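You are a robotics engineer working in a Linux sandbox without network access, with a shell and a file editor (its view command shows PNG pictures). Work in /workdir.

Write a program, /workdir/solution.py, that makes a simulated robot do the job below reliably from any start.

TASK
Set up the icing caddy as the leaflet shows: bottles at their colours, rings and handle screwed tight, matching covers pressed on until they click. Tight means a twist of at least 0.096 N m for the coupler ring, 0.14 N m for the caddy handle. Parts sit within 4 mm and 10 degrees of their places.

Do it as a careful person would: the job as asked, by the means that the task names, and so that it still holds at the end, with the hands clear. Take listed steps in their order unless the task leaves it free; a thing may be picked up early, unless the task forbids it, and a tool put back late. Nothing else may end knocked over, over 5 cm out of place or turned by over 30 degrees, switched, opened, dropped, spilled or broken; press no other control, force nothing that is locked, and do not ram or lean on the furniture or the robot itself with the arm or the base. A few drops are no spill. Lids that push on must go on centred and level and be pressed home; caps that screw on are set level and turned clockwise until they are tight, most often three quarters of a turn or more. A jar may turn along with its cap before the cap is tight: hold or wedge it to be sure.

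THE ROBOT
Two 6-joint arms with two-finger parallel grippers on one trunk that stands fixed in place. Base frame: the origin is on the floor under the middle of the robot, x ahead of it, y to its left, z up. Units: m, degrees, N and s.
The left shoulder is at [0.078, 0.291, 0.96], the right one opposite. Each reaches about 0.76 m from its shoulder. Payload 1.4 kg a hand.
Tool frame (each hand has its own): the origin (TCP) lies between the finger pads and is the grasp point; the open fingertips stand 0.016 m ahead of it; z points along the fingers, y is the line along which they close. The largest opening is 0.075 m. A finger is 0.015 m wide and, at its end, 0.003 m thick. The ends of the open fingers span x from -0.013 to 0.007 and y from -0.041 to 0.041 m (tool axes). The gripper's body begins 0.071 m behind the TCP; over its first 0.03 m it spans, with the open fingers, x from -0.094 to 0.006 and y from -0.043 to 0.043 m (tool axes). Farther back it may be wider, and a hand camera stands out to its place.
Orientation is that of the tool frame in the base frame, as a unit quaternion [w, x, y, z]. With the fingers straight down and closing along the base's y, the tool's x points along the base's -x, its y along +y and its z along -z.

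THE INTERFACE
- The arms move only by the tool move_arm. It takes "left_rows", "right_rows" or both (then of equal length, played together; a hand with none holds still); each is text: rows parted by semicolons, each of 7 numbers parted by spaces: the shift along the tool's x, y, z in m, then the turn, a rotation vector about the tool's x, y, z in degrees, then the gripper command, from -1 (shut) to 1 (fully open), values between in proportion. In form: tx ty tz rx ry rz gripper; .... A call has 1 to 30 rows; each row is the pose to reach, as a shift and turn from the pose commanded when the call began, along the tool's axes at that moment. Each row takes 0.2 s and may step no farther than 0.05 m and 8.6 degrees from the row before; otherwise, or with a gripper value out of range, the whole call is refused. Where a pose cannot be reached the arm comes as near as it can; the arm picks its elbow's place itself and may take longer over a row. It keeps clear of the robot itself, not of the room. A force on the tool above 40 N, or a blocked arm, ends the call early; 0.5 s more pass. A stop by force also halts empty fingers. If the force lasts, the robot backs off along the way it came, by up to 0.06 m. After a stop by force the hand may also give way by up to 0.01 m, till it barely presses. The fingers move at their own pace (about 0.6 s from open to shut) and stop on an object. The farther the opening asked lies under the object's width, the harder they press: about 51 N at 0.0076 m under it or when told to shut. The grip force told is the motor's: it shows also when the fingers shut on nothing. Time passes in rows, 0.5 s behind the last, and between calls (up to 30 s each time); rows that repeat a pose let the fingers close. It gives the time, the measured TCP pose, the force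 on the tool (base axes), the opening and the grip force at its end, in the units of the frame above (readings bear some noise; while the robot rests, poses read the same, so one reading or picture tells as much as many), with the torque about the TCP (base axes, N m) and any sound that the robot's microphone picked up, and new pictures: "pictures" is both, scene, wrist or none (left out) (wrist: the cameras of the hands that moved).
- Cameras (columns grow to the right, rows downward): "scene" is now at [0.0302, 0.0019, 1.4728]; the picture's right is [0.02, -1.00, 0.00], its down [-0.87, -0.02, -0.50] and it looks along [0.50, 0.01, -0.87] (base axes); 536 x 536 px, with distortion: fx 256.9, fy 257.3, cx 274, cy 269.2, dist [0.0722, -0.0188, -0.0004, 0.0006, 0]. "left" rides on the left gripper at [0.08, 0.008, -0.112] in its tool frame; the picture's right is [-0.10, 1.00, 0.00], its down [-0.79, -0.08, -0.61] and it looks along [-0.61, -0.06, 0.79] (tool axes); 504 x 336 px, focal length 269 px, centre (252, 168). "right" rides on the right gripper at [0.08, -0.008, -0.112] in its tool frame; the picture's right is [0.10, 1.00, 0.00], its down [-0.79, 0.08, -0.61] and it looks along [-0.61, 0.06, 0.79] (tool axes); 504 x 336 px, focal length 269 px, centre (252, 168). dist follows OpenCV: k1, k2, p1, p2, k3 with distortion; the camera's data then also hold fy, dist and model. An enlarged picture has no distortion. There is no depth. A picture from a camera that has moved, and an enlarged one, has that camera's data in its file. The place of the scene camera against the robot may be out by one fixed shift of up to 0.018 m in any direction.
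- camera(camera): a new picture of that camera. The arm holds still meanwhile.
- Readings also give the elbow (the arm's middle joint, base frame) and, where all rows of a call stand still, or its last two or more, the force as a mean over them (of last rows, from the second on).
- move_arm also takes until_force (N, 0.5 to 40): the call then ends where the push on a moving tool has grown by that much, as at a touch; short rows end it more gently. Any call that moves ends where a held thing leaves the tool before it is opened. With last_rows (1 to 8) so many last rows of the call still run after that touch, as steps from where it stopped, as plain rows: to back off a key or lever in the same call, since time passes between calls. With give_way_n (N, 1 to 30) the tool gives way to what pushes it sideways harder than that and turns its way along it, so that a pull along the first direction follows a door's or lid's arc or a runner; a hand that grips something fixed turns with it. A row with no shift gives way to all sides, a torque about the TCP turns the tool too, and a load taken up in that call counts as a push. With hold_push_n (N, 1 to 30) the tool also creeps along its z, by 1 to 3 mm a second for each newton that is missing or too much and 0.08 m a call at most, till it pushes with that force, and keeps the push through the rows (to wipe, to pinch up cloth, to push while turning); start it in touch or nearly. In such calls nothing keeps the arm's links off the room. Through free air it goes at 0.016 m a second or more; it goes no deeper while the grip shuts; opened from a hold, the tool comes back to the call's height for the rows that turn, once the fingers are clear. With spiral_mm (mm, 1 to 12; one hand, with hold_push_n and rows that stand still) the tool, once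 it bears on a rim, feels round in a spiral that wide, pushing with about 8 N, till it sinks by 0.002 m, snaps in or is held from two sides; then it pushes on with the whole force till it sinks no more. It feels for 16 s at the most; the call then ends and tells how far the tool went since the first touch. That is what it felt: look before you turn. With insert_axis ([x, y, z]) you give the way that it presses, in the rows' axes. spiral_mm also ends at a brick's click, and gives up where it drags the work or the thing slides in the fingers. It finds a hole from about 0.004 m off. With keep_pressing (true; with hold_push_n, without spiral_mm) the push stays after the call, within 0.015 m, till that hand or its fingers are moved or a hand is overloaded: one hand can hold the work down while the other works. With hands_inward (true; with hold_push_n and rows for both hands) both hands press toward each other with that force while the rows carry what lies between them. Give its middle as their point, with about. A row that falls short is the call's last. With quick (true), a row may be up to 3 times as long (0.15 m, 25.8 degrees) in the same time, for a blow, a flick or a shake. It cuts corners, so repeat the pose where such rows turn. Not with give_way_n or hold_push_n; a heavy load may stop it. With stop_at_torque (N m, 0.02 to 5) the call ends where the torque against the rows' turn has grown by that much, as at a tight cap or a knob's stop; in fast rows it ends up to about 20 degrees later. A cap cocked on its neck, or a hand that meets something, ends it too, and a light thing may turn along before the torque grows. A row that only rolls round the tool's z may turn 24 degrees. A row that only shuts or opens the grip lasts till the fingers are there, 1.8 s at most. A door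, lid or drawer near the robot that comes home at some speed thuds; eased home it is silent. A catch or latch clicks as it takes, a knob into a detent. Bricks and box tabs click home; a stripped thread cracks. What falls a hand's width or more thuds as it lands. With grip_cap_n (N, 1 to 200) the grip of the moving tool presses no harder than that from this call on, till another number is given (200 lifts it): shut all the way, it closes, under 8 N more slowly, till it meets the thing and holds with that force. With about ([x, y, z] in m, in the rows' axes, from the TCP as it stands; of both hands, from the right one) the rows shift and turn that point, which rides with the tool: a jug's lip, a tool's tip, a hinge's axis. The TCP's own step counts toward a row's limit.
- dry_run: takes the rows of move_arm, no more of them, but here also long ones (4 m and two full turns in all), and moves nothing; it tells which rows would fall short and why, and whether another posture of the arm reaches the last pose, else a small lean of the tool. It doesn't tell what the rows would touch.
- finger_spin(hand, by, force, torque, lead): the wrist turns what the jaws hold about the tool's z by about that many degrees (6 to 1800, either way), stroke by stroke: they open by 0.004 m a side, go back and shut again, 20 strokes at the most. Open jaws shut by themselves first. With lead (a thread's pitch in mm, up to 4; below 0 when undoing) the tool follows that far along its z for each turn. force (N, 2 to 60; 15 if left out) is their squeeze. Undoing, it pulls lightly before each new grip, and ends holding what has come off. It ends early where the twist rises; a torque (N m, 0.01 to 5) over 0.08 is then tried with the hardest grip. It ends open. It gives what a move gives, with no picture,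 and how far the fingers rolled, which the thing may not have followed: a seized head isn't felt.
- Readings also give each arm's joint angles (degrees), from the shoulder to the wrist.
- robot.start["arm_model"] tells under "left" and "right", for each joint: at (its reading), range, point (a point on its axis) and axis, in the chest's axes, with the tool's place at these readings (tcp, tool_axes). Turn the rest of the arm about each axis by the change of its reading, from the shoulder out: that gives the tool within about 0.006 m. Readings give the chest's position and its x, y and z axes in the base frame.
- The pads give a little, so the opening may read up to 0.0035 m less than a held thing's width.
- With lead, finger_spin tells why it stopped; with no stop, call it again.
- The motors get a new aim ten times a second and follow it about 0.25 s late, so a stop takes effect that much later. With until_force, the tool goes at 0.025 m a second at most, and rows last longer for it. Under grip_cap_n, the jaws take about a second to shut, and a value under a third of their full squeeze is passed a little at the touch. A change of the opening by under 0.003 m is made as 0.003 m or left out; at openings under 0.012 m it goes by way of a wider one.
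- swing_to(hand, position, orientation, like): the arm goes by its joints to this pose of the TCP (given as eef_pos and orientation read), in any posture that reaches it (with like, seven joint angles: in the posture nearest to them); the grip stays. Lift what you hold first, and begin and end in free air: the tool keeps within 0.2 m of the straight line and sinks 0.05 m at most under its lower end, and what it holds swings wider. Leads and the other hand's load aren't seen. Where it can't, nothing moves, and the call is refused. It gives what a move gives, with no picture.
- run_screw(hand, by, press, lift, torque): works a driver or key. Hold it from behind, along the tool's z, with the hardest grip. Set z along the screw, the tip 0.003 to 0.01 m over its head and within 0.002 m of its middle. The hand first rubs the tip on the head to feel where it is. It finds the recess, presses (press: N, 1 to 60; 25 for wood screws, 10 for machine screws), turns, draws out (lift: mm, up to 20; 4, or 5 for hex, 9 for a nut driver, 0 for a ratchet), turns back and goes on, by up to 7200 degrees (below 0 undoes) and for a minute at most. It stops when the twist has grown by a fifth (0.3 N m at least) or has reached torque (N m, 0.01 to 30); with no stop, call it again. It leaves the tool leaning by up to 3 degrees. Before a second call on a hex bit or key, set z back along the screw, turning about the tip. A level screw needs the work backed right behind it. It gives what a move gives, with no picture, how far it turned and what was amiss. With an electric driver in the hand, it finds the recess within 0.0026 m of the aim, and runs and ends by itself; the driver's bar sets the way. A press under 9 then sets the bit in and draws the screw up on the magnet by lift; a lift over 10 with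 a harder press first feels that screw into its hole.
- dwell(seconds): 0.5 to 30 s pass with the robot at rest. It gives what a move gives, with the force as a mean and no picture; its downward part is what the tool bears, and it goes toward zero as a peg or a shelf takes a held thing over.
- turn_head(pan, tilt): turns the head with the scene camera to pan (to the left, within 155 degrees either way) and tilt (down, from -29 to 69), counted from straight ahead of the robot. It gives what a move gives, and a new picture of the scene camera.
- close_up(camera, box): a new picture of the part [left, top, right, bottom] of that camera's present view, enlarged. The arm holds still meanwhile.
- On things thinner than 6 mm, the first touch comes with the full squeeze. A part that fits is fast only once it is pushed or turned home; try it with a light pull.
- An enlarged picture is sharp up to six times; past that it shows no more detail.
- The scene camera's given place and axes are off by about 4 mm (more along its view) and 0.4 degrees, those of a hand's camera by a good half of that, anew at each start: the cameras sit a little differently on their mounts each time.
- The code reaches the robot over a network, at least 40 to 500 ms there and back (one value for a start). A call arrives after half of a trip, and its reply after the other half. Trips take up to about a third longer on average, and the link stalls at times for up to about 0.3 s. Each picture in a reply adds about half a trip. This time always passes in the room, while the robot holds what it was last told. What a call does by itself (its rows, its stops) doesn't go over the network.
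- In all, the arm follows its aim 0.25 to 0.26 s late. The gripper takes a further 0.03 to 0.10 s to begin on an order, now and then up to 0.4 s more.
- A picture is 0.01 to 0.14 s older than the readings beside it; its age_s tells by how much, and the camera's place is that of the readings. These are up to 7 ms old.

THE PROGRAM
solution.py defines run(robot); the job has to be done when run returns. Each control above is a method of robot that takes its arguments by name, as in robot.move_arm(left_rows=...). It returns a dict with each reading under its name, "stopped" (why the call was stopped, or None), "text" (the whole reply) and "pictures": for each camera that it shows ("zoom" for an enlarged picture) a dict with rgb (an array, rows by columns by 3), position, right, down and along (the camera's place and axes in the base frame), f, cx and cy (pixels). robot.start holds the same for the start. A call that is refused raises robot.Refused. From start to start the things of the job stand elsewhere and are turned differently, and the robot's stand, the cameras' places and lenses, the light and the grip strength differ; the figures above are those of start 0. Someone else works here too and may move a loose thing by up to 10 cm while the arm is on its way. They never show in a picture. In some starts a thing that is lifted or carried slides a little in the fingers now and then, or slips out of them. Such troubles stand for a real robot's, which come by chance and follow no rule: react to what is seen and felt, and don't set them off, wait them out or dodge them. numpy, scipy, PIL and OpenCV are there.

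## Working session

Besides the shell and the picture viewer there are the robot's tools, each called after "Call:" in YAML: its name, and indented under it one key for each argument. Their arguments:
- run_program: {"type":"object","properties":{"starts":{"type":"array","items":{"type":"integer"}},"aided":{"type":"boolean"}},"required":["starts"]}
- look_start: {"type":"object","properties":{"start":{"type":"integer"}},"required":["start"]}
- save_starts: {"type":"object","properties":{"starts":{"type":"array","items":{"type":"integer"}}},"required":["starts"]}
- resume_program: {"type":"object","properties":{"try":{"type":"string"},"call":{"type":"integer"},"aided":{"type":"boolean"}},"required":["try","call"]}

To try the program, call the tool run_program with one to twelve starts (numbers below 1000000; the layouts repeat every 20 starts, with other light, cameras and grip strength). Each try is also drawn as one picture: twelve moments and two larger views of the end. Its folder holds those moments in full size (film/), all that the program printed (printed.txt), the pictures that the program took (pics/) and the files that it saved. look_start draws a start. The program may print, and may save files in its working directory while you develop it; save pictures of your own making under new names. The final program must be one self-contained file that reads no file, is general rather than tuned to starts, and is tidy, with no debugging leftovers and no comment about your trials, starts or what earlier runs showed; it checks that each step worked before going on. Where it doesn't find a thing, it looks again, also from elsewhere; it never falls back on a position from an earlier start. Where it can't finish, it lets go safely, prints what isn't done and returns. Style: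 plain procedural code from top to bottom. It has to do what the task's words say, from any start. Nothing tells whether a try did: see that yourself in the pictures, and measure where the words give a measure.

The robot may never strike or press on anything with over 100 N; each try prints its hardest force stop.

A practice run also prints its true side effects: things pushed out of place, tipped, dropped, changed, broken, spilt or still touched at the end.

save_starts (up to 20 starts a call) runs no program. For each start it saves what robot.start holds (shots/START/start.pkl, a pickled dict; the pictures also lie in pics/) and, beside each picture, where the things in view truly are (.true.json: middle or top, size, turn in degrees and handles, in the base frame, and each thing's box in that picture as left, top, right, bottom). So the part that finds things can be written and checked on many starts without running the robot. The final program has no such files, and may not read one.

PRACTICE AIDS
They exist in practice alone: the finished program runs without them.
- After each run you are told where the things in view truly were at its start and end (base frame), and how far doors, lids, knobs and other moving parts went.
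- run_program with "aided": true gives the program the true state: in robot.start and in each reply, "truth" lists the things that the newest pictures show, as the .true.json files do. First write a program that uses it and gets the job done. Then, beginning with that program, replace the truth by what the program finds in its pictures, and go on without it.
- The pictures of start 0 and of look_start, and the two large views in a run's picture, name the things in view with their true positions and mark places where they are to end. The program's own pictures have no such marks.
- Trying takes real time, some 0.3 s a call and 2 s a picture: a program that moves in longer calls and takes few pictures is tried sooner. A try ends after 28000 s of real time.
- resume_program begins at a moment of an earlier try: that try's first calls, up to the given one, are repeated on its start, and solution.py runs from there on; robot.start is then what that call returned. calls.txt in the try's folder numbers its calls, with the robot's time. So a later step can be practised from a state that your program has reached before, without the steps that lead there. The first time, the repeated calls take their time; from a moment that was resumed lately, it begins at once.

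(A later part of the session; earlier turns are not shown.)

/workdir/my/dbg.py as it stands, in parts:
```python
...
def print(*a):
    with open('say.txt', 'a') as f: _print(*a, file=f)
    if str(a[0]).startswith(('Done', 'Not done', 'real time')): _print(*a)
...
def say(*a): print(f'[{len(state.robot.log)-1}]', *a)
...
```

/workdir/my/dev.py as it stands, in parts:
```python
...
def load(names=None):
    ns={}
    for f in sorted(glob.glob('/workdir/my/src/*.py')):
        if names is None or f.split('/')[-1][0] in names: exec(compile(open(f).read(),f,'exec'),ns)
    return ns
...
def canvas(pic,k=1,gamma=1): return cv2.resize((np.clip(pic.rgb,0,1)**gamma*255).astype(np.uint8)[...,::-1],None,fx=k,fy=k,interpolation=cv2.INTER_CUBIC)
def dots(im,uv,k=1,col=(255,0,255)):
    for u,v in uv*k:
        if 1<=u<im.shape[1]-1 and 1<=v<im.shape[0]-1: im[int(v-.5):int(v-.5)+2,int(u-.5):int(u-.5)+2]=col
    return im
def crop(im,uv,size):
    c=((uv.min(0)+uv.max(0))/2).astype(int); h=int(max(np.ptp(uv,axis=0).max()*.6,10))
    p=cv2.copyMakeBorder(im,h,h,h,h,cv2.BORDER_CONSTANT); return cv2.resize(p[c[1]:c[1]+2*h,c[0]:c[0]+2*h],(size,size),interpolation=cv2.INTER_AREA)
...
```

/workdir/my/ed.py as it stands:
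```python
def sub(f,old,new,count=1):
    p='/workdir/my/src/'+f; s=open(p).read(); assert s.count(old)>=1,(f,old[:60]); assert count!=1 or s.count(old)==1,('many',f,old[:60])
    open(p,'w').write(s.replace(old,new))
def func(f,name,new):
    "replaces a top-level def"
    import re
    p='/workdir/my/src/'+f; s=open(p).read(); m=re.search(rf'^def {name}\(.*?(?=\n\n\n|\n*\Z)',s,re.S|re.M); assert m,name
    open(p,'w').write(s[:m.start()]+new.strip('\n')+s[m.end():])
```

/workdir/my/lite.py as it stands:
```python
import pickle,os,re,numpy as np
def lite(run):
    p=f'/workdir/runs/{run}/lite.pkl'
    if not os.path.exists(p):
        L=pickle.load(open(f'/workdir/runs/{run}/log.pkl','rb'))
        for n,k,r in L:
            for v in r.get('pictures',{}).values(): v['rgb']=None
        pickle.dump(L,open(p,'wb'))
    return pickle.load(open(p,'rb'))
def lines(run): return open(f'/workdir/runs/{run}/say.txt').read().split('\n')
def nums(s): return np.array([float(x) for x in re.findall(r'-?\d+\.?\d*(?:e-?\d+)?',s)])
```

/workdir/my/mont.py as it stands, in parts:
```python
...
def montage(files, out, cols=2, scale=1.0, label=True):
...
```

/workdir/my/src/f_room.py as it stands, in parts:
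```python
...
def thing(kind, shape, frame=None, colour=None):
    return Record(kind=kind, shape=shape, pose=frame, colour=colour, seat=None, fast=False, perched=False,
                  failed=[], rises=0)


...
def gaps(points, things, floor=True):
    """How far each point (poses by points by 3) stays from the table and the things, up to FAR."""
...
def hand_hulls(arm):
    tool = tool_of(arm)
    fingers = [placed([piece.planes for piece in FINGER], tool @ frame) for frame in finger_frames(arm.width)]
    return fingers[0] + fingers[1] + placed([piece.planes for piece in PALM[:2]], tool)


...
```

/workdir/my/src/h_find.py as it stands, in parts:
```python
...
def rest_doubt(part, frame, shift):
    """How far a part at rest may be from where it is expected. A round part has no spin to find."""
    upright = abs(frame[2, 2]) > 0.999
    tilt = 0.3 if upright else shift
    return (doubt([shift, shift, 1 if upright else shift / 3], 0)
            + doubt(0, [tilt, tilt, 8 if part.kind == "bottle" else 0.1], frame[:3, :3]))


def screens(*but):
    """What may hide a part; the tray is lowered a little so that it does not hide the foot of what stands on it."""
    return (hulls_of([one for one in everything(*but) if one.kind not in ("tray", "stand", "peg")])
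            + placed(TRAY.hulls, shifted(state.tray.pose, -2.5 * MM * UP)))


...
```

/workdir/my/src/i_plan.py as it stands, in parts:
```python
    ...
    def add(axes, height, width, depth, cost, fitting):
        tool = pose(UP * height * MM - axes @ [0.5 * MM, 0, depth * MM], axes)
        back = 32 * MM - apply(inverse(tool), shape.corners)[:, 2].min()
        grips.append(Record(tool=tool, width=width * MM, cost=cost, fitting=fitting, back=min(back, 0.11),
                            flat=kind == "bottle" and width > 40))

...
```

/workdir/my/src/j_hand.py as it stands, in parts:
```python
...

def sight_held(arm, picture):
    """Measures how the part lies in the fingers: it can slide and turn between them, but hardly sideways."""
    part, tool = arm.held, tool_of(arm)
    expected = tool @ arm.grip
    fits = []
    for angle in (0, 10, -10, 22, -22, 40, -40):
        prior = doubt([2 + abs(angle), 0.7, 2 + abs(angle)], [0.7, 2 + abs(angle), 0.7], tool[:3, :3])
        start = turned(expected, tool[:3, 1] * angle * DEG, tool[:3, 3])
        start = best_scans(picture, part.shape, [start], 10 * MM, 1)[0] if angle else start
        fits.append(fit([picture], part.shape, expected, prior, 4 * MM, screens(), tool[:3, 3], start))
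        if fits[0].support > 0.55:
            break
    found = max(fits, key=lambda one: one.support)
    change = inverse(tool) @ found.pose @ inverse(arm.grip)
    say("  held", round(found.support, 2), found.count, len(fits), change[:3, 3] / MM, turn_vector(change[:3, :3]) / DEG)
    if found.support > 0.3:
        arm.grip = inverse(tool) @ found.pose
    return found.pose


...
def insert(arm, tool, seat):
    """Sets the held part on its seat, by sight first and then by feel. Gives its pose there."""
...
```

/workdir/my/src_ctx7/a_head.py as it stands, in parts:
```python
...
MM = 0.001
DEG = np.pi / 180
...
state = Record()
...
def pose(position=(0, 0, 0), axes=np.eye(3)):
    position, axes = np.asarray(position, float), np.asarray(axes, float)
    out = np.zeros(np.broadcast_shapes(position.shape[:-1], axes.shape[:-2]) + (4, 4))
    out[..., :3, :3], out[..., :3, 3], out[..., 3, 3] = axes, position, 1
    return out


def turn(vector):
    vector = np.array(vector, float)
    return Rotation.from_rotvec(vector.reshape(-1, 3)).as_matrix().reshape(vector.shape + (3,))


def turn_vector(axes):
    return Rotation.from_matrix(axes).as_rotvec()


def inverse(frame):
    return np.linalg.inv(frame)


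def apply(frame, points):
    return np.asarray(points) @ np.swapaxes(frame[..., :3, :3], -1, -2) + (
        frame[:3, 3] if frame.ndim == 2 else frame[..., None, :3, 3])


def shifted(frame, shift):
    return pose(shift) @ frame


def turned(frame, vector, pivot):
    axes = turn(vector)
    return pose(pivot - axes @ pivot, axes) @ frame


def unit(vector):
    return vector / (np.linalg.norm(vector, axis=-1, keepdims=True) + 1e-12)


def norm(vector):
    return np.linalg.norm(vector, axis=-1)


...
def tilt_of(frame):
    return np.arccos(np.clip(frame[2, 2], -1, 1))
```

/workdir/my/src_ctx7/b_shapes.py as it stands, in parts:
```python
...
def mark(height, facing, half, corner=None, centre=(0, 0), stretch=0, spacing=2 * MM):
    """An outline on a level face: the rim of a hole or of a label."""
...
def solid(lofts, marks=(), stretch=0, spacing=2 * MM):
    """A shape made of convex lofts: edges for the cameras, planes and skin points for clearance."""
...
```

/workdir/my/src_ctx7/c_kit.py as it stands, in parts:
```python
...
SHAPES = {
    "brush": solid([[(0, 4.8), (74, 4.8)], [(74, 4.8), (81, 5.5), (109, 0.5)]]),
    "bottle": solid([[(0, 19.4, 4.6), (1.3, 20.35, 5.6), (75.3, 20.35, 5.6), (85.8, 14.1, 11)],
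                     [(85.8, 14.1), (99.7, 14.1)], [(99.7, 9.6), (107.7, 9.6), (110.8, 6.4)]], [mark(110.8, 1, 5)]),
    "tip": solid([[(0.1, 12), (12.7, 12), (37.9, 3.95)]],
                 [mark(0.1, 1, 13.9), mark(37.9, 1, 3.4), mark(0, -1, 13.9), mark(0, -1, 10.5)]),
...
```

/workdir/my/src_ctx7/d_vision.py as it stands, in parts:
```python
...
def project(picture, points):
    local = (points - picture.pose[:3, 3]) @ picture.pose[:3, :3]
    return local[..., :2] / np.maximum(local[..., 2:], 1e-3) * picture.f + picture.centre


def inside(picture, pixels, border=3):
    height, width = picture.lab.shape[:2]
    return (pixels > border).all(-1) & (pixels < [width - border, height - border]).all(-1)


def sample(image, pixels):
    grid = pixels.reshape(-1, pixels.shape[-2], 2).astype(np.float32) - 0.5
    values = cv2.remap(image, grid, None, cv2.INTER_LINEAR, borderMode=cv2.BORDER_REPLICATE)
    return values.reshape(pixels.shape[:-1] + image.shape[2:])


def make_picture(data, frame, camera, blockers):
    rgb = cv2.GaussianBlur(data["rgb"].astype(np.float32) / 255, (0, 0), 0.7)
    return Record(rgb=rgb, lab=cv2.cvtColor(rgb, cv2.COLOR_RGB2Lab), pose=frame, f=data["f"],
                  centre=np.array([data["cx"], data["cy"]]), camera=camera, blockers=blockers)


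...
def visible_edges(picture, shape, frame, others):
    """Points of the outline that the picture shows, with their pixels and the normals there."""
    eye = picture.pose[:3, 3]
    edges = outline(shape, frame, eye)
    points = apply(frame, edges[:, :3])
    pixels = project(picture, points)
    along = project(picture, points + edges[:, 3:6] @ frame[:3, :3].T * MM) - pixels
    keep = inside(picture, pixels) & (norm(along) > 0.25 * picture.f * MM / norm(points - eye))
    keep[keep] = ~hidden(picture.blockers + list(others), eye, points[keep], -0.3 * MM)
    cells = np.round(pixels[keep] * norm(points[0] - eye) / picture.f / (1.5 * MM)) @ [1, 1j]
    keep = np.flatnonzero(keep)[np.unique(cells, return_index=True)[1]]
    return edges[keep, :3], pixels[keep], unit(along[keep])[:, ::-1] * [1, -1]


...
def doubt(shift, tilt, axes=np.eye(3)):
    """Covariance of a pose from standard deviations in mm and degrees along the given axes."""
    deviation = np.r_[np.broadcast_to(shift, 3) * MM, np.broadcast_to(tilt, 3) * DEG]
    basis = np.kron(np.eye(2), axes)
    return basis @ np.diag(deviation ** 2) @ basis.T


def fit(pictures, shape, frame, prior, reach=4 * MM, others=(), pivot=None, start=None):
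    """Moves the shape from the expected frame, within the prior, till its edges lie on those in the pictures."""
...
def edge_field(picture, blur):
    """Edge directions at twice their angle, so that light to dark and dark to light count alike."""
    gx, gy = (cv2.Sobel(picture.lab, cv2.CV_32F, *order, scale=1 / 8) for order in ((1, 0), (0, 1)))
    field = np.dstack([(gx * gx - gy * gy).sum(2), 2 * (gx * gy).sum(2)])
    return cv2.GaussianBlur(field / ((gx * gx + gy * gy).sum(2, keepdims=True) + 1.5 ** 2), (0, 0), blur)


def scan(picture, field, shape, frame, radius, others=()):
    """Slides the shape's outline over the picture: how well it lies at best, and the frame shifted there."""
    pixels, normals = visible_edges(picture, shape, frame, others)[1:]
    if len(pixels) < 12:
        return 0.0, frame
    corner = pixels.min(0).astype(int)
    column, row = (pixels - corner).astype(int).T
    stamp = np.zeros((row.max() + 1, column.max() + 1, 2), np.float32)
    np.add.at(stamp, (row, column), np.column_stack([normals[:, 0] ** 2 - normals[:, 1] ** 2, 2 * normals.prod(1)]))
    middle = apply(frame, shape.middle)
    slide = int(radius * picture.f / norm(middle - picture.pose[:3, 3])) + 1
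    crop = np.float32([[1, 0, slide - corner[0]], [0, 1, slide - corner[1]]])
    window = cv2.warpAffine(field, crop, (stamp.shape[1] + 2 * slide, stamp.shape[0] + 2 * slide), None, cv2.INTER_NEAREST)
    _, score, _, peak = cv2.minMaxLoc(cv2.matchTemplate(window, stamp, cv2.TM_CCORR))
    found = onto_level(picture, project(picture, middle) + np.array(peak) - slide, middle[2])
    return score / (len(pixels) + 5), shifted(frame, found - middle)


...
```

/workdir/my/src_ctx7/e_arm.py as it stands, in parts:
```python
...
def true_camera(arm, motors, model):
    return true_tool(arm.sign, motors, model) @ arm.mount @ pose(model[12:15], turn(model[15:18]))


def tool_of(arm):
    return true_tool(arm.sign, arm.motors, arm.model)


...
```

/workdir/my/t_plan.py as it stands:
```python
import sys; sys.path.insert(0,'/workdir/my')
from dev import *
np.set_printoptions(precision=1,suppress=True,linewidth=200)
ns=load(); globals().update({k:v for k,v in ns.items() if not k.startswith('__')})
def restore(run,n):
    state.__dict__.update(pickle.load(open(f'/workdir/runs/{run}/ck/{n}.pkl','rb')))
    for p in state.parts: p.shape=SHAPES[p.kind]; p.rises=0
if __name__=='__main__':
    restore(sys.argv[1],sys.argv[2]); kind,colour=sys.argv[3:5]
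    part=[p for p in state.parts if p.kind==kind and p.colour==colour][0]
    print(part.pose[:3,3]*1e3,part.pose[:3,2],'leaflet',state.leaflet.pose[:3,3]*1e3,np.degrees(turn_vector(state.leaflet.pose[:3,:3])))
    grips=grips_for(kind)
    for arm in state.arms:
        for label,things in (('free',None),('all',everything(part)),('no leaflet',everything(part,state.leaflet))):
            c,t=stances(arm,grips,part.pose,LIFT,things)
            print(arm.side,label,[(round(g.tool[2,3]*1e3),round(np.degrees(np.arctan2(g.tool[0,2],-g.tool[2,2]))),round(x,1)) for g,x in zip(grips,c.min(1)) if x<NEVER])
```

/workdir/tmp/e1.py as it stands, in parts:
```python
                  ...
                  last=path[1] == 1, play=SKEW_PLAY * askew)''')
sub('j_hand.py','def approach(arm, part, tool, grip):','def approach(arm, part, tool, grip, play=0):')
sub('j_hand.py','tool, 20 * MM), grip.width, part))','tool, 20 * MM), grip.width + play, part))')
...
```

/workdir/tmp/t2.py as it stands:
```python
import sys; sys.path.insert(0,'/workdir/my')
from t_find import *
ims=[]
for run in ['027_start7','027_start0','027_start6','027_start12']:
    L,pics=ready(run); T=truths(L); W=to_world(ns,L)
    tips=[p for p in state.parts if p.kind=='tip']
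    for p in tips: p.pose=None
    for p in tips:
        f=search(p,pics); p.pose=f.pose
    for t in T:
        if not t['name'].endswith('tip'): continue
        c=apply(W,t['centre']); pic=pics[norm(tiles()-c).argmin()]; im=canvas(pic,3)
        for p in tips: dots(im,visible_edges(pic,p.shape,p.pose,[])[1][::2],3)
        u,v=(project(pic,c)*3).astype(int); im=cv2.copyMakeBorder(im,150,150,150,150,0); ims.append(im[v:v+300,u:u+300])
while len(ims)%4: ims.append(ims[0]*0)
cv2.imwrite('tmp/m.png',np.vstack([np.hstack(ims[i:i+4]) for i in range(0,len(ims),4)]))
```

```bash
cd /workdir; ls tmp/held_* | grep -v _0; cat > my/hset.py <<'EOF'
import sys,glob; sys.path.insert(0,'/workdir/my')
from t_plan import *
H=sum((pickle.load(open(f,'rb')) for f in sorted(glob.glob('/workdir/tmp/held_0*_start*.pkl'))),[])
H=[h for h in H if 'k' in h]
def get(run,n): return next(h for h in H if h['run']==run and h['n']==n)
def setup_h(h):
    restore(h['run'],h['ck']); arm=state.arms[h['side']=='right']; arm.motors,arm.width=h['motors'],h['width']
    d=dict(h['d']); d['rgb']=cv2.imdecode(d['rgb'],1); pic=make_picture(d,true_camera(arm,arm.motors,arm.model),arm.side,hand_hulls(arm))
    cands=[p for p in state.parts if p.kind==h['kind'] and p.colour==h['colour'] and not p.seat]
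    arm.held=cands[0]; arm.grip=h['grip']; return arm,pic
def err(h,g):
    c=apply(inverse(h['tool']),h['centre']); ray=unit((c-[.08,0,-.112])*[1,0,1]); B=np.array([ray,np.cross([0,1,0],ray),[0,1,0]])
    return np.r_[B@(apply(g,SHAPES[h['kind']].middle)-c)*1e3,np.degrees(tilt_of(h['tool']@g))-h['tilt']]
def show(pic,items,size=420,k=2):
    im=canvas(pic,k,.75); uv=None
    for (shape,f),col in zip(items,[(255,0,255),(0,255,0),(255,255,0)]):
        p=visible_edges(pic,shape,f,[])[1]; dots(im,p,k,col); uv=p if uv is None else np.vstack([uv,p])
    return crop(im,uv*k,size)
EOF
sed -i 's/^H=sum.*/from hset import H/' tmp/t_h1.py; python3 tmp/t_h1.py | grep -v "^   "; cat > tmp/t_h2.py <<'EOF'
import sys; sys.path.insert(0,'/workdir/my')
from hset import *
ims=[]
for run,n in (('030_start26',291),('027_start2',149),('027_start7',226),('030_start16',197)):
    h=get(run,n); arm,pic=setup_h(h); ims.append(show(pic,[(arm.held.shape,h['tool']@h[g]) for g in ('grip','found')],640))
montage(ims,'tmp/m.png',2)
EOF
python3 tmp/t_h2.py
```

```text
tmp/held_tip.pkl
brush 23 med [ 2.5 -3.  -0.1 -0.7  1.9 -1.4 -0.4  0.6] mad [2.3 1.3 0.4 0.3 1.4 1.1 0.7 0.8]
bottle 111 med [ 1.2 -0.8  0.1 -0.4  3.1 -0.4  0.   1. ] mad [1.2 1.3 0.8 0.8 1.2 1.2 0.8 0.9]
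tip 105 med [ 0.5 -0.2  0.  -0.5 -0.6  0.4  0.   0.2] mad [1.2 1.  1.2 0.7 1.9 1.  1.2 0.8]
ring 63 med [-0.8 -0.6 -0.6 -0.9 -1.4 -0.1 -0.6 -0.2] mad [0.7 0.8 0.5 0.4 0.6 0.7 0.8 0.4]
cover 56 med [ 0.3 -0.5 -0.6 -0.5  0.5  0.1 -0.5 -0.2] mad [1.4 1.6 1.3 0.6 1.1 1.3 1.  0.6]
```

View /workdir/tmp/m.png

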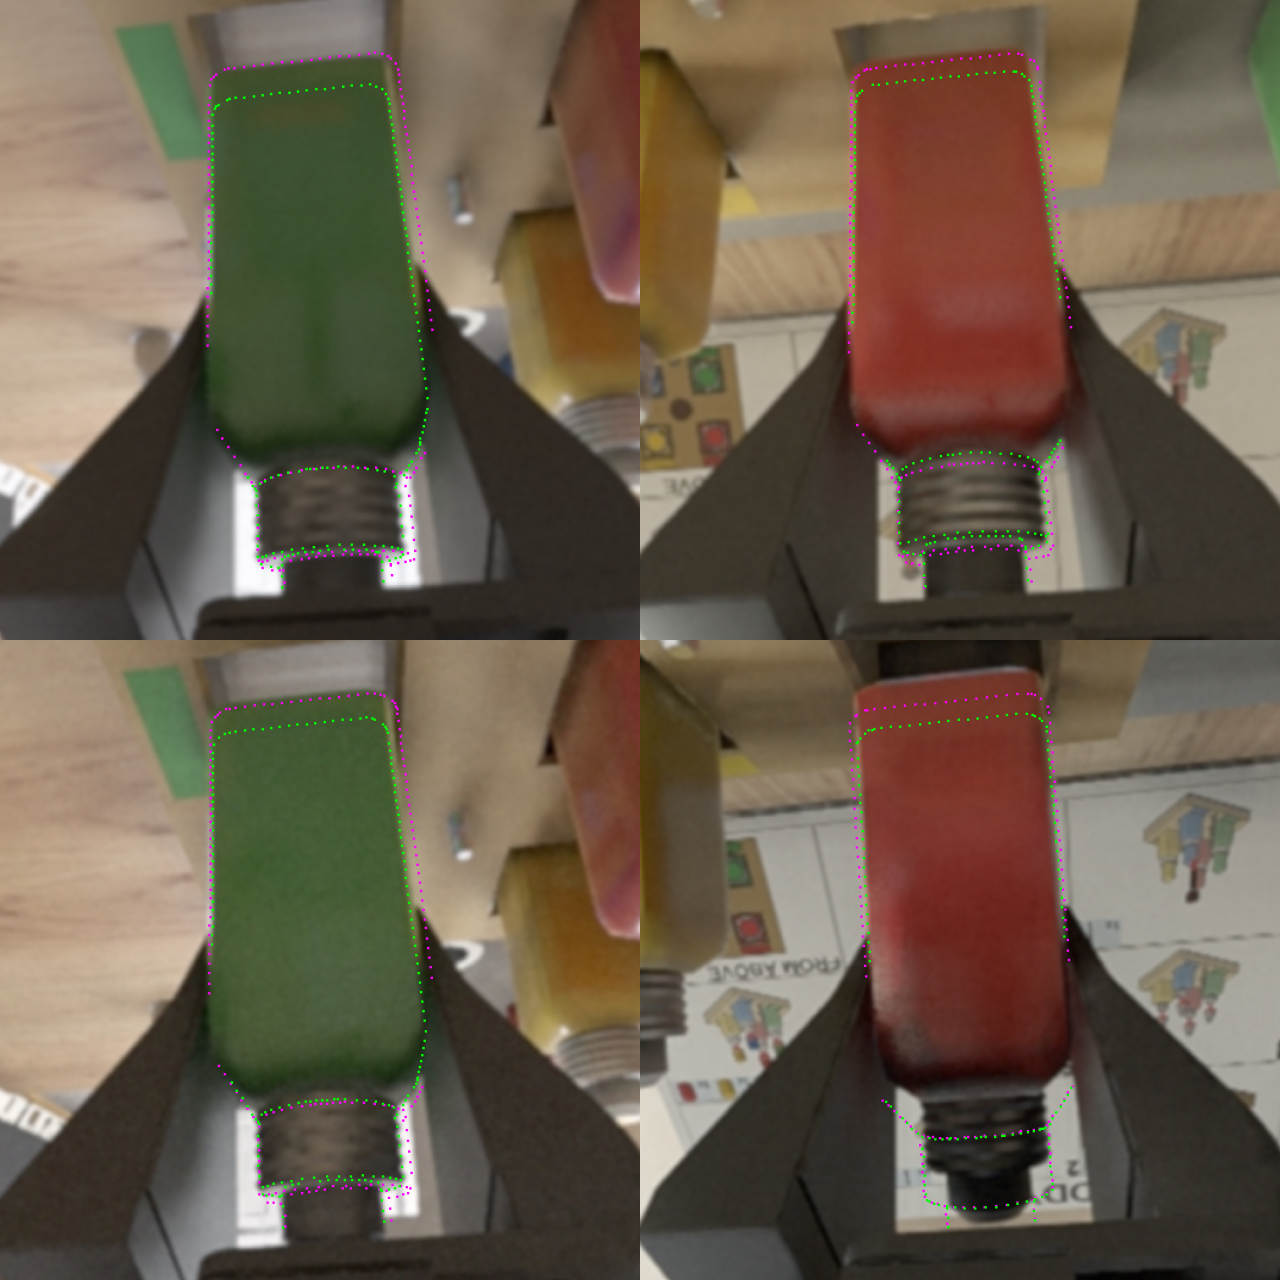

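```bash
cd /workdir; cat my/shapefit.py | head -60; cat > tmp/t_h3.py <<'EOF'
import sys; sys.path.insert(0,'/workdir/my')
from hset import *
S=[h for h in H if h['kind']=='bottle' and h['k']==1 and h['centre'] is not None and h['grip'] is not None and abs(err(h,h['grip'])[:2]).max()<3.5]
S=S[::2]; data=[]
for h in S:
    arm,pic=setup_h(h); data.append((h,pic,screens()))
def shape(half=20.35,r=5.6,neck=14.1,spout=9.6,sh=75.3,foot=0,top=110.8,nk0=85.8,nk1=99.7):
    return solid([[(foot,half-.95,r-1),(foot+1.3,half,r),(sh,half,r),(nk0,neck,11)],[(nk0,neck),(nk1,neck)],[(nk1,spout),(top-3.1,spout),(top,6.4)]],[mark(top,1,5)])
def test(**k):
    s=shape(**k); R=[]
    for h,pic,sc in data:
        t=h['tool']; f=fit([pic],s,t@h['grip'],doubt([2,.7,2],[.7,2,.7],t[:3,:3]),4*MM,sc,t[:3,3]); R.append(np.r_[f.support*100,err(h,inverse(t)@f.pose)])
    R=np.array(R); print(k,'mean',R.mean(0),'sd',R.std(0),flush=True)
if __name__=='__main__':
    print(len(S)); test()
    for k in (dict(half=20),dict(half=19.7),dict(r=7.5),dict(r=9),dict(neck=13.6),dict(neck=13.2),dict(spout=9.2),dict(sh=73),dict(sh=77)): test(**k)
EOF
python3 tmp/t_h3.py
```

```text
import sys; sys.path.insert(0,'/workdir/my')
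from t2 import *
MODELS={
 'tip':(lambda p: solid([[(p[1],p[2]),(p[3],p[2]),(p[4],p[5])]],[mark(p[1],1,p[0]),mark(0,-1,p[0]),mark(p[4],1,p[6]),mark(0,-1,p[7])]),[13.5,1.5,11.8,14,38,4,3.2,10.3]),
 'ring':(lambda p: solid([[(0,p[0]),(p[1],p[0]),(p[2],p[3])]],[mark(p[2],1,p[4]),mark(p[2],1,p[3])]),[18.6,15.7,16.7,17.6,12.3]),
 'cover':(lambda p: solid([[(0,p[0]),(p[1],p[0]),(p[2],p[3])]],[mark(p[2],1,p[3]),mark(0,-1,13.5)]),[15.5,37,40,13.5]),
 'bottle':(lambda p: solid([[(0,p[0],p[1]),(p[2],p[0],p[1]),(p[3],p[4],p[5])],[(p[3],p[6]),(p[7],p[6])],[(p[7],p[8]),(p[9],p[8]),(p[10],p[11])]],[mark(p[10],1,p[12])]),[20.5,5,75,85.4,14.2,11,14.2,99.7,9.7,107.7,110.7,6.8,4.9]),
 'handle':(lambda p: solid([[(0,p[0]),(p[1],p[0])],[(p[1],p[0]),(p[2],p[3]),(p[4],p[3]),(p[5],p[6]),(p[7],p[8])]]),[7.5,134,142.8,15.3,157.8,160.5,13.8,162,11])}
def refine(kind,V,show=True,pr=1.0):
    make,p0=MODELS[kind]; p0=np.array(p0,float)+0.00137*np.arange(1,len(p0)+1); p=p0.copy(); n=len(p)
    ids=sorted({v[1] for v in V}); P=[pic(v) for v in V]
    shape=make(p); F=[]
    for v,q in zip(V,P):
        fr=[v[2]]+best_scans(q,shape,[v[2]],8*MM,1)
        F.append(max((fit([q],shape,v[2],doubt(2,.5 if abs(v[2][2,2])>.99 else 3)+doubt(0,[0,0,3 if kind=='bottle' else 0]),4*MM,v[6],start=f) for f in fr),key=lambda o:o.support))
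    ok=[k for k in range(len(V)) if F[k].support>0.4]; print(kind,np.array([f.support for f in F]).round(2))
    V=[V[k] for k in ok]; P=[P[k] for k in ok]; F=[F[k].pose for k in ok]
    for reach in (2,1.5,1.2,1,.8,.8,.6,.6):
        shape=make(p); D=[(make(p+1e-7*np.eye(n)[k]).edges[:,:3]-shape.edges[:,:3])/1e-7 for k in range(n)]
        N=n+6*len(V); H=np.zeros((N,N)); b=np.zeros(N); H[:n,:n]=np.eye(n)/pr**2; b[:n]=(p0-p)/pr**2
        for i,(v,q,f) in enumerate(zip(V,P,F)):
            local,px,nm=visible_edges(q,shape,f,v[6]); idx=norm(local[:,None]-shape.edges[:,:3]).argmin(1)
            pts=apply(f,local); depth=(pts-q.pose[:3,3])@q.pose[:3,2]; sc=q.f/np.median(depth); r=max(reach*MM*sc,1.5)
            off,st=find_edges(q,px,nm,r); push=np.column_stack([nm*q.f,-((px-q.centre)*nm).sum(1)])/depth[:,None]@q.pose[:3,:3].T
            rows=np.zeros((len(px),N)); rows[:,:n]=np.column_stack([(push*(d[idx]@f[:3,:3].T)).sum(1) for d in D])
            c=apply(f,shape.middle); rows[:,n+6*i:n+6*i+6]=np.column_stack([push,np.cross(pts-c,push)])
            sp=max(r/3,.5); w=np.clip((st-.5)/1.5,0,1)/(1+(off/sp)**2)/(2*sp)**2
            H+=rows.T@(rows*w[:,None]); b+=rows.T@(off*w)
        W=np.linalg.inv(doubt(.8,.2))
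        for pid in ids:
            m=[i for i in range(len(V)) if V[i][1]==pid]
            if not m: continue
            e=np.array([np.r_[apply(F[i],shape.middle),turn_vector(F[i][:3,:3]@F[m[0]][:3,:3].T)] for i in m])
            for a,i in enumerate(m):
                s=slice(n+6*i,n+6*i+6); b[s]-=W@(e[a]-e.mean(0))
                for j in m: H[s,n+6*j:n+6*j+6]+=W*((i==j)-1/len(m))
                up=abs(V[i][2][2,2])>.99; T=np.linalg.inv(doubt(50,[.2,.2,5] if up else 5)); H[s,s]+=T; b[s]-=T@np.r_[0,0,0,turn_vector(F[i][:3,:3]@V[i][2][:3,:3].T) if not up else between(UP,F[i][:3,2])]
        x=np.linalg.solve(H,b); p+=x[:n]
        F=[shifted(turned(f,x[n+6*i+3:n+6*i+6],apply(f,shape.middle)),x[n+6*i:n+6*i+3]) for i,f in enumerate(F)]
    print(' was',p0,'\n now',p.round(2),'\n sd ',np.sqrt(np.diag(np.linalg.inv(H))[:n]).round(2))
    for pid in ids:
        m=[i for i in range(len(V)) if V[i][1]==pid]
        if m: e=np.array([F[i][:3,3] for i in m])*1000; print('  foot',e.mean(0).round(1),'sd',e.std(0).round(2),'survey',(V[m[0]][2][:3,3]*1000).round(1))
    ims=[]
    for q,f in zip(P,F):
        uv=visible_edges(q,make(p),f,[])[1]; ims.append(crop(dots(canvas(q,2,.8),uv,2),uv*2,330))
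    return ims
if __name__=='__main__':
    seen=set(); U=[]
    for o in views:
        key=tuple(o[3][:3,3].round(2))
        if key not in seen: seen.add(key); U.append(o)
    ims=[]
    for kind in sys.argv[1:]:
        r=refine(kind,[v for v in U if v[0]==kind]); ims+=[r[int(k)] for k in np.linspace(0,len(r)-1,3 if kind=='ring' else 4 if kind=='tip' else 3)]
    montage(ims,'tmp/m.png',4)
47
{} mean [61.5  2.9 -0.4  0.3  0.8] sd [5.2 1.  1.1 0.9 0.8]
{'half': 20} mean [65.1  2.2 -0.3  0.3  0.7] sd [5.2 0.8 1.  1.  0.7]
{'half': 19.7} mean [65.9  1.6 -0.3  0.3  0.8] sd [5.2 0.9 1.  1.  0.7]
{'r': 7.5} mean [64.5  2.4 -0.3  0.3  0.8] sd [5.1 0.9 1.  1.  0.8]
{'r': 9} mean [65.   2.1 -0.3  0.3  0.8] sd [4.8 0.9 1.  1.  0.7]
{'neck': 13.6} mean [61.8  2.3 -0.4  0.3  0.5] sd [4.7 1.  1.  0.9 0.9]
{'neck': 13.2} mean [59.7  1.9 -0.4  0.3  0.5] sd [4.4 1.1 1.  0.9 1.2]
{'spout': 9.2} mean [61.7  2.7 -0.4  0.3  0.8] sd [4.8 1.  1.  0.9 0.8]
{'sh': 73} mean [61.   2.8 -0.4  0.3  0.9] sd [5.7 1.1 1.1 0.9 0.8]
{'sh': 77} mean [62.4  3.1 -0.3  0.3  0.9] sd [4.8 1.  1.  0.9 0.7]
```

```bash
cd /workdir; cat > my/mk_part.py <<'EOF'
import sys,os; sys.path.insert(0,'/workdir/my')
from t_plan import *
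from lite import lines,nums,re
out=[]
for run in sys.argv[1:]:
    L=pickle.load(open(f'runs/{run}/log.pkl','rb'))
    for l in lines(run):
        m=re.match(r'=== CHECKPOINT (\d+)',l)
        if m: ck=m[1]
        m=re.match(r'\[(\d+)\]   part (?:(\w+) )?(bottle|brush) ([\d.]+)',l)
        if not m: continue
        n=int(m[1]); P,B,F=pickle.load(open(f'runs/{run}/dbg/{n:04d}_part.pkl','rb'))
        out.append(dict(run=run,n=n,ck=ck,kind=m[3],colour=m[2],d=L[n][2]['pictures']['zoom'],P=P,B=B,F=F[0],support=float(m[4])))
    del L
pickle.dump(out,open('tmp/parts.pkl','wb')); print(len(out))
EOF
python3 my/mk_part.py 030_start{1,4,5,11,13,16,17,19,26,27,29,34}; cat > tmp/t_h4.py <<'EOF'
import sys; sys.path.insert(0,'/workdir/my'); sys.path.insert(0,'/workdir/tmp')
from t_h3 import *
P=[]
for h in pickle.load(open('tmp/parts.pkl','rb')):
    if h['kind']=='bottle' and h['support']>.55:
        restore(h['run'],h['ck']); part=next(p for p in state.parts if p.kind=='bottle' and p.colour==h['colour']); d=dict(h['d']); d['rgb']=cv2.imdecode(d['rgb'],1)
        P.append((h,make_picture(d,h['P'],'x',h['B']),screens(part),rest_doubt(part,h['F'],3)+doubt([0,0,2],0)))
P=P[::2]
def both(k):
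    s=shape(**k); R=[]
    for h,pic,sc in data[::2]:
        t=h['tool']; f=fit([pic],s,t@h['grip'],doubt([2,.7,2],[.7,2,.7],t[:3,:3]),4*MM,sc,t[:3,3]); R.append(np.r_[f.support*100,err(h,inverse(t)@f.pose)])
    Q=[fit([pic],s,h['F'],pr,2*MM,sc).support*100 for h,pic,sc,pr in P]
    return np.mean(R,0),np.mean(Q)
k=dict(half=20.35,r=5.6,neck=14.1,spout=9.6,sh=75.3,nk0=85.8,nk1=99.7,top=110.8); r,q=both(k); print(len(P),r,q); best=r[0]+q
for rnd in range(2):
  for key,step in (('half',.3),('r',1),('neck',.25),('spout',.3),('sh',1),('nk0',.7),('nk1',.5),('top',.4)):
    for sg in (-1,1):
        moved=False
        while True:
            k2={**k,key:round(k[key]+sg*step/(1+rnd),2)}; r,q=both(k2)
            if r[0]+q<=best+.05: break
            k,best,moved=k2,r[0]+q,True; print(key,k[key],r,round(q,1),flush=True)
        if moved: break
print(k)
EOF
timeout 570 python3 tmp/t_h4.py
```

```text
72
29 [60.9  2.8 -0.7  0.5  0.9] 69.64836067750686
half 20.05 [64.3  2.2 -0.7  0.5  0.9] 69.9
r 6.6 [66.3  1.9 -0.6  0.5  0.9] 69.3
neck 13.85 [67.   1.6 -0.6  0.5  0.7] 69.0
sh 76.3 [67.2  1.7 -0.6  0.5  0.7] 69.1
half 19.9 [68.2  1.4 -0.6  0.5  0.6] 68.3
neck 13.97 [67.9  1.5 -0.6  0.5  0.8] 68.7
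{'half': 19.9, 'r': 6.6, 'neck': 13.97, 'spout': 9.6, 'sh': 76.3, 'nk0': 85.8, 'nk1': 99.7, 'top': 110.8}
```

```bash
cd /workdir; cat > tmp/e4.py <<'EOF'
import sys; sys.path.insert(0,'/workdir/my')
from ed import *
sub('c_kit.py','''[[(0, 19.4, 4.6), (1.3, 20.35, 5.6), (75.3, 20.35, 5.6), (85.8, 14.1, 11)],
                     [(85.8, 14.1), (99.7, 14.1)]''','''[[(0, 19, 5.4), (1.3, 19.95, 6.4), (76.3, 19.95, 6.4), (85.8, 13.9, 11)],
                     [(85.8, 13.9), (99.7, 13.9)]''')
sub('d_vision.py','norm(points[0] - eye) / picture.f','norm(points[keep] - eye)[:, None] / picture.f') if 0 else None
sub('d_vision.py','''    cells = np.round(pixels[keep] * norm(points[0] - eye) / picture.f / (1.5 * MM)) @ [1, 1j]''',
'''    cells = np.round(pixels[keep] * norm(points[:1] - eye).sum() / picture.f / (1.5 * MM)) @ [1, 1j]''')
sub('d_vision.py','''    np.add.at(stamp, (row, column), np.column_stack([normals[:, 0] ** 2 - normals[:, 1] ** 2, 2 * normals.prod(1)]))''',
'''    np.add.at(stamp, (row, column), doubled(normals))''')
sub('d_vision.py','''def scan(picture''','''def doubled(normals):
    return np.column_stack([normals[:, 0] ** 2 - normals[:, 1] ** 2, 2 * normals.prod(1)])


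def scan(picture''')
func('j_hand.py','sight_held','''
def slides(picture, shape, frame, tool):
    """The likeliest poses of a part that may have slid or turned between the fingers."""
    field = edge_field(picture, 0.8 * MM * picture.f / norm(tool[:3, 3] - picture.pose[:3, 3]))
    shifts = np.mgrid[-36:37:2, 0:1, -36:37:2].reshape(3, -1).T * MM
    ranked = []
    for angle in np.arange(-60, 61, 4) * DEG:
        start = turned(frame, tool[:3, 1] * angle, tool[:3, 3])
        local, _, normals = visible_edges(picture, shape, start, [])
        ways = shifts @ tool[:3, :3].T
        ways = ways[gaps(tool[:3, 3] + 6 * MM * tool[:3, 2] - ways[None], [thing("", shape, start)], False)[0] < 6 * MM]
        if len(local) > 12 and len(ways):
            pixels = project(picture, apply(start, local) + ways[:, None])
            scores = ((sample(field, pixels) * doubled(normals)).sum(2) * inside(picture, pixels)).sum(1)
            ranked += [(scores[k] / (len(local) + 5), shifted(start, ways[k])) for k in np.argsort(-scores)[:8]]
    chosen = []
    for _, start in sorted(ranked, key=lambda one: -one[0]):
        if all(norm(apply(start, shape.corners) - apply(other, shape.corners)).max() > 7 * MM for other in chosen):
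            chosen.append(start)
    return chosen[:10]


def sight_held(arm, picture):
    """Measures how the part lies in the fingers: it can slide and turn between them, but hardly sideways."""
    shape, tool, others = arm.held.shape, tool_of(arm), screens()
    prior = doubt([2, 0.7, 2], [0.7, 2, 0.7], tool[:3, :3])
    found = fit([picture], shape, tool @ arm.grip, prior, 4 * MM, others, tool[:3, 3])
    if found.support < 0.7:
        fits = [fit([picture], shape, start, 4 * prior, 2.5 * MM, others, tool[:3, 3])
                for start in slides(picture, shape, tool @ arm.grip, tool)]
        found = max([found] + fits, key=lambda one: one.support + 0.06 * (one is found))
    change = inverse(tool) @ found.pose @ inverse(arm.grip)
    say("  held", round(found.support, 2), found.count, 1, change[:3, 3] / MM, turn_vector(change[:3, :3]) / DEG)
    if found.support > 0.4:
        arm.grip = inverse(tool) @ found.pose
    return found.support
''')
EOF
python3 tmp/e4.py; cat > my/t_held.py <<'EOF'
import sys; sys.path.insert(0,'/workdir/my')
from hset import *
ns['say']=lambda *a: None
part=int(sys.argv[1]); rng=np.random.default_rng(part); R={}; t=time.time()
for h in [h for h in H if h['k']==1 and h['grip'] is not None and h['kind'] in sys.argv[2]][part::2]:
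    arm,pic=setup_h(h); s=sight_held(arm,pic); g=arm.grip; sh=arm.held.shape
    e=err(h,g) if h['centre'] is not None else np.zeros(4); moved=norm(apply(g,sh.corners)-apply(h['grip'],sh.corners)).max()*1e3
    if abs(e[:2]).max()>4.5 or abs(e[3])>4 or s<.55 or moved>8: print(h['run'],h['n'],h['kind'],h['ang'],f'{s:.2f} (was {h["support"]}) moved {moved:.0f}',e,flush=True)
    arm.grip=pose(rng.uniform(-1,1,3)*[12,0,12]*MM,turn([0,rng.uniform(-25,25)*DEG,0]))@g; s2=sight_held(arm,pic)
    d=norm(apply(g,sh.corners)-apply(arm.grip,sh.corners)).max()*1e3; R.setdefault(h['kind'],[]).append((s,d))
    if d>5: print('   perturbed',h['run'],h['n'],h['kind'],f'{s:.2f} -> {s2:.2f} off {d:.0f}',flush=True)
for k,v in R.items(): v=np.array(v); print(k,len(v),'support',np.percentile(v[:,0],[0,10,50])*100,'off',np.percentile(v[:,1],[50,90,100]))
print(time.time()-t)
EOF
export OMP_NUM_THREADS=1; (timeout 560 python3 my/t_held.py 0 bottle > tmp/o0.txt 2>&1 &); timeout 560 python3 my/t_held.py 1 bottle > tmp/o1.txt 2>&1; sleep 10; cat tmp/o0.txt tmp/o1.txt
```

```text
   perturbed 027_start0 127 bottle 0.69 -> 0.65 off 5
027_start10 189 bottle 100 0.53 (was 0.51) moved 2 [ 1.9 -2.8  0.5  1.5]
   perturbed 027_start10 189 bottle 0.53 -> 0.57 off 8
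   perturbed 027_start2 149 bottle 0.60 -> 0.61 off 7
   perturbed 027_start7 226 bottle 0.59 -> 0.65 off 6
   perturbed 030_start11 120 bottle 0.65 -> 0.65 off 8
   perturbed 030_start16 136 bottle 0.61 -> 0.62 off 6
030_start16 197 bottle 50 0.66 (was 0.48) moved 9 [1.7 0.6 0.4 2.3]
   perturbed 030_start19 146 bottle 0.69 -> 0.65 off 6
030_start26 161 bottle 40 0.65 (was 0.52) moved 8 [ 7.6  3.  -0.9  0.5]
030_start26 291 bottle 30 0.63 (was 0.59) moved 12 [ 7.8 -0.1 -1.2  4.3]
030_start4 122 bottle 40 0.60 (was 0.41) moved 37 [ 2.6 -4.   0.8  6.5]
   perturbed 030_start4 122 bottle 0.60 -> 0.71 off 10
bottle 56 support [52.7 60.9 66.8] off [ 1.9  5.7 10. ]
87.36290502548218
   perturbed 027_start14 170 bottle 0.74 -> 0.64 off 5
027_start6 242 bottle -90 0.71 (was 0.62) moved 10 [-2.4  1.   1.5  1.2]
027_start8 172 bottle 40 0.67 (was 0.56) moved 2 [ 4.7 -0.8 -0.1  1.8]
030_start11 154 bottle 40 0.66 (was 0.43) moved 5 [ 4.5 -0.9 -1.2 -0.6]
   perturbed 030_start13 145 bottle 0.69 -> 0.67 off 6
   perturbed 030_start16 289 bottle 0.68 -> 0.62 off 6
   perturbed 030_start19 175 bottle 0.67 -> 0.69 off 7
   perturbed 030_start34 199 bottle 0.59 -> 0.60 off 7
   perturbed 030_start34 349 bottle 0.63 -> 0.66 off 5
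030_start4 222 bottle 40 0.64 (was 0.48) moved 28 [ 5.6  0.4 -0.   3.5]
bottle 55 support [56.6 62.7 67.9] off [1.8 5.1 7.2]
88.6679093837738
```

```bash
cd /workdir; cat > tmp/t_h5.py <<'EOF'
import sys; sys.path.insert(0,'/workdir/my')
from hset import *
for run,n in (('030_start26',161),('030_start26',291),('030_start4',122),('030_start4',222),('030_start11',154),('030_start16',197),('027_start6',242),('027_start7',226)):
    h=get(run,n); arm,pic=setup_h(h); shape,tool,others=arm.held.shape,tool_of(arm),screens(); prior=doubt([2,.7,2],[.7,2,.7],tool[:3,:3])
    f0=fit([pic],shape,tool@arm.grip,prior,4*MM,others,tool[:3,3]); out=[f'{run[4:]} {n} exp {err(h,h["grip"])} local {f0.support:.2f} {err(h,inverse(tool)@f0.pose)}']
    F=[fit([pic],shape,s,4*prior,2.5*MM,others,tool[:3,3]) for s in slides(pic,shape,tool@arm.grip,tool)]
    for f in sorted(F,key=lambda f:-f.support)[:3]:
        g=fit([pic],shape,f.pose,4*prior,2.5*MM,others,tool[:3,3])
        out.append(f'{f.support:.2f} {err(h,inverse(tool)@f.pose)} -> {g.support:.2f} {err(h,inverse(tool)@g.pose)}')
    print(*out,sep='\n      ')
EOF
python3 tmp/t_h5.py
```

```text
start26 161 exp [ 1.8 -0.8  0.3 -0.6] local 0.52 [ 3.4  1.  -0.5  0.6]
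      0.65 [ 7.6  3.  -0.9  0.5] -> 0.64 [ 7.6  3.  -0.9  0.5]
      0.64 [ 8.2  3.2 -1.   0.8] -> 0.64 [ 7.6  3.  -0.9  0.5]
      0.61 [ 6.3  1.  -0.8  4.9] -> 0.61 [ 6.2  1.  -0.9  4.5]
start26 291 exp [ 1.1 -0.5 -0.1 -0.9] local 0.55 [ 3.2 -0.3 -1.   0.6]
      0.63 [ 7.8 -0.1 -1.2  4.3] -> 0.63 [ 7.1 -0.1 -1.1  3.6]
      0.63 [ 6.6 -0.1 -1.   3.1] -> 0.63 [ 6.7 -0.1 -1.1  3.3]
      0.57 [ 3.2 -0.4 -0.8  0.5] -> 0.61 [ 5.4 -0.3 -1.   2.2]
start4 122 exp [-13.9 -31.5   0.3  -2.6] local 0.47 [-15.1 -33.5   0.5  -2.4]
      0.60 [ 2.6 -4.   0.8  6.5] -> 0.67 [ 2.9 -2.7  0.8  3.4]
      0.51 [ -0.1 -14.4   0.7  -1.3] -> 0.51 [ -0.4 -14.4   0.7  -1.7]
      0.50 [ -3.  -15.    0.8   0.1] -> 0.50 [ -3.  -15.    0.9  -0. ]
start4 222 exp [-18.1  -3.1   0.4  -0.3] local 0.44 [-19.8  -2.1   0.7   0.3]
      0.64 [ 5.6  0.4 -0.   3.5] -> 0.65 [ 5.6  0.4 -0.1  3.7]
      0.62 [ 7.1 -0.3 -0.   7.6] -> 0.61 [ 6.3 -0.1 -0.1  7. ]
      0.60 [0.7 0.4 0.5 2.2] -> 0.61 [2.2 0.1 0.4 0.2]
start11 154 exp [ 3.8 -4.6 -1.5 -2.6] local 0.50 [ 1.4 -3.8 -1.1 -1.5]
      0.66 [ 4.5 -0.9 -1.2 -0.6] -> 0.66 [ 5.  -0.9 -1.2 -1.1]
      0.64 [ 6.7 -1.1 -0.9 -1.9] -> 0.66 [ 6.2 -1.  -0.9 -2.3]
      0.61 [ 3.3 -1.2 -1.2 -0. ] -> 0.63 [ 4.7 -1.4 -1.2 -1.9]
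start16 197 exp [ 0.3 -5.7  0.2 -1.9] local 0.50 [ 1.5 -6.6  0.3 -0.5]
      0.66 [1.7 0.6 0.4 2.3] -> 0.66 [1.6 0.6 0.4 2.5]
      0.63 [ 4.1  0.6  0.2 -1.9] -> 0.65 [ 3.6  0.7  0.2 -0.7]
      0.56 [-0.9  2.1  0.2  7.3] -> 0.57 [-0.4  1.6  0.3  5.6]
start6 242 exp [-9.6  5.8  1.9 -0.3] local 0.36 [-12.    4.1   1.9   2.5]
      0.71 [-2.4  1.   1.5  1.2] -> 0.71 [-2.   1.3  1.2  0.9]
      0.68 [-2.5  0.1  1.7  3.1] -> 0.72 [-2.1  1.1  1.3  1.1]
      0.68 [-1.6  0.5  1.7  2.4] -> 0.72 [-2.1  1.1  1.3  1.1]
start7 226 exp [ 0.6 -0.9  0.7 -0.9] local 0.59 [ 1.6  0.2 -0.1  0.4]
      0.65 [ 5.1  0.3 -0.2  3.2] -> 0.65 [ 5.4  0.4 -0.2  3.5]
      0.60 [ 2.   0.3 -0.1  0.7] -> 0.62 [ 3.8  0.3 -0.1  2.2]
      0.59 [ 8.3 -0.5 -0.1  8.8] -> 0.63 [ 6.2 -0.4 -0.3  6.3]
```

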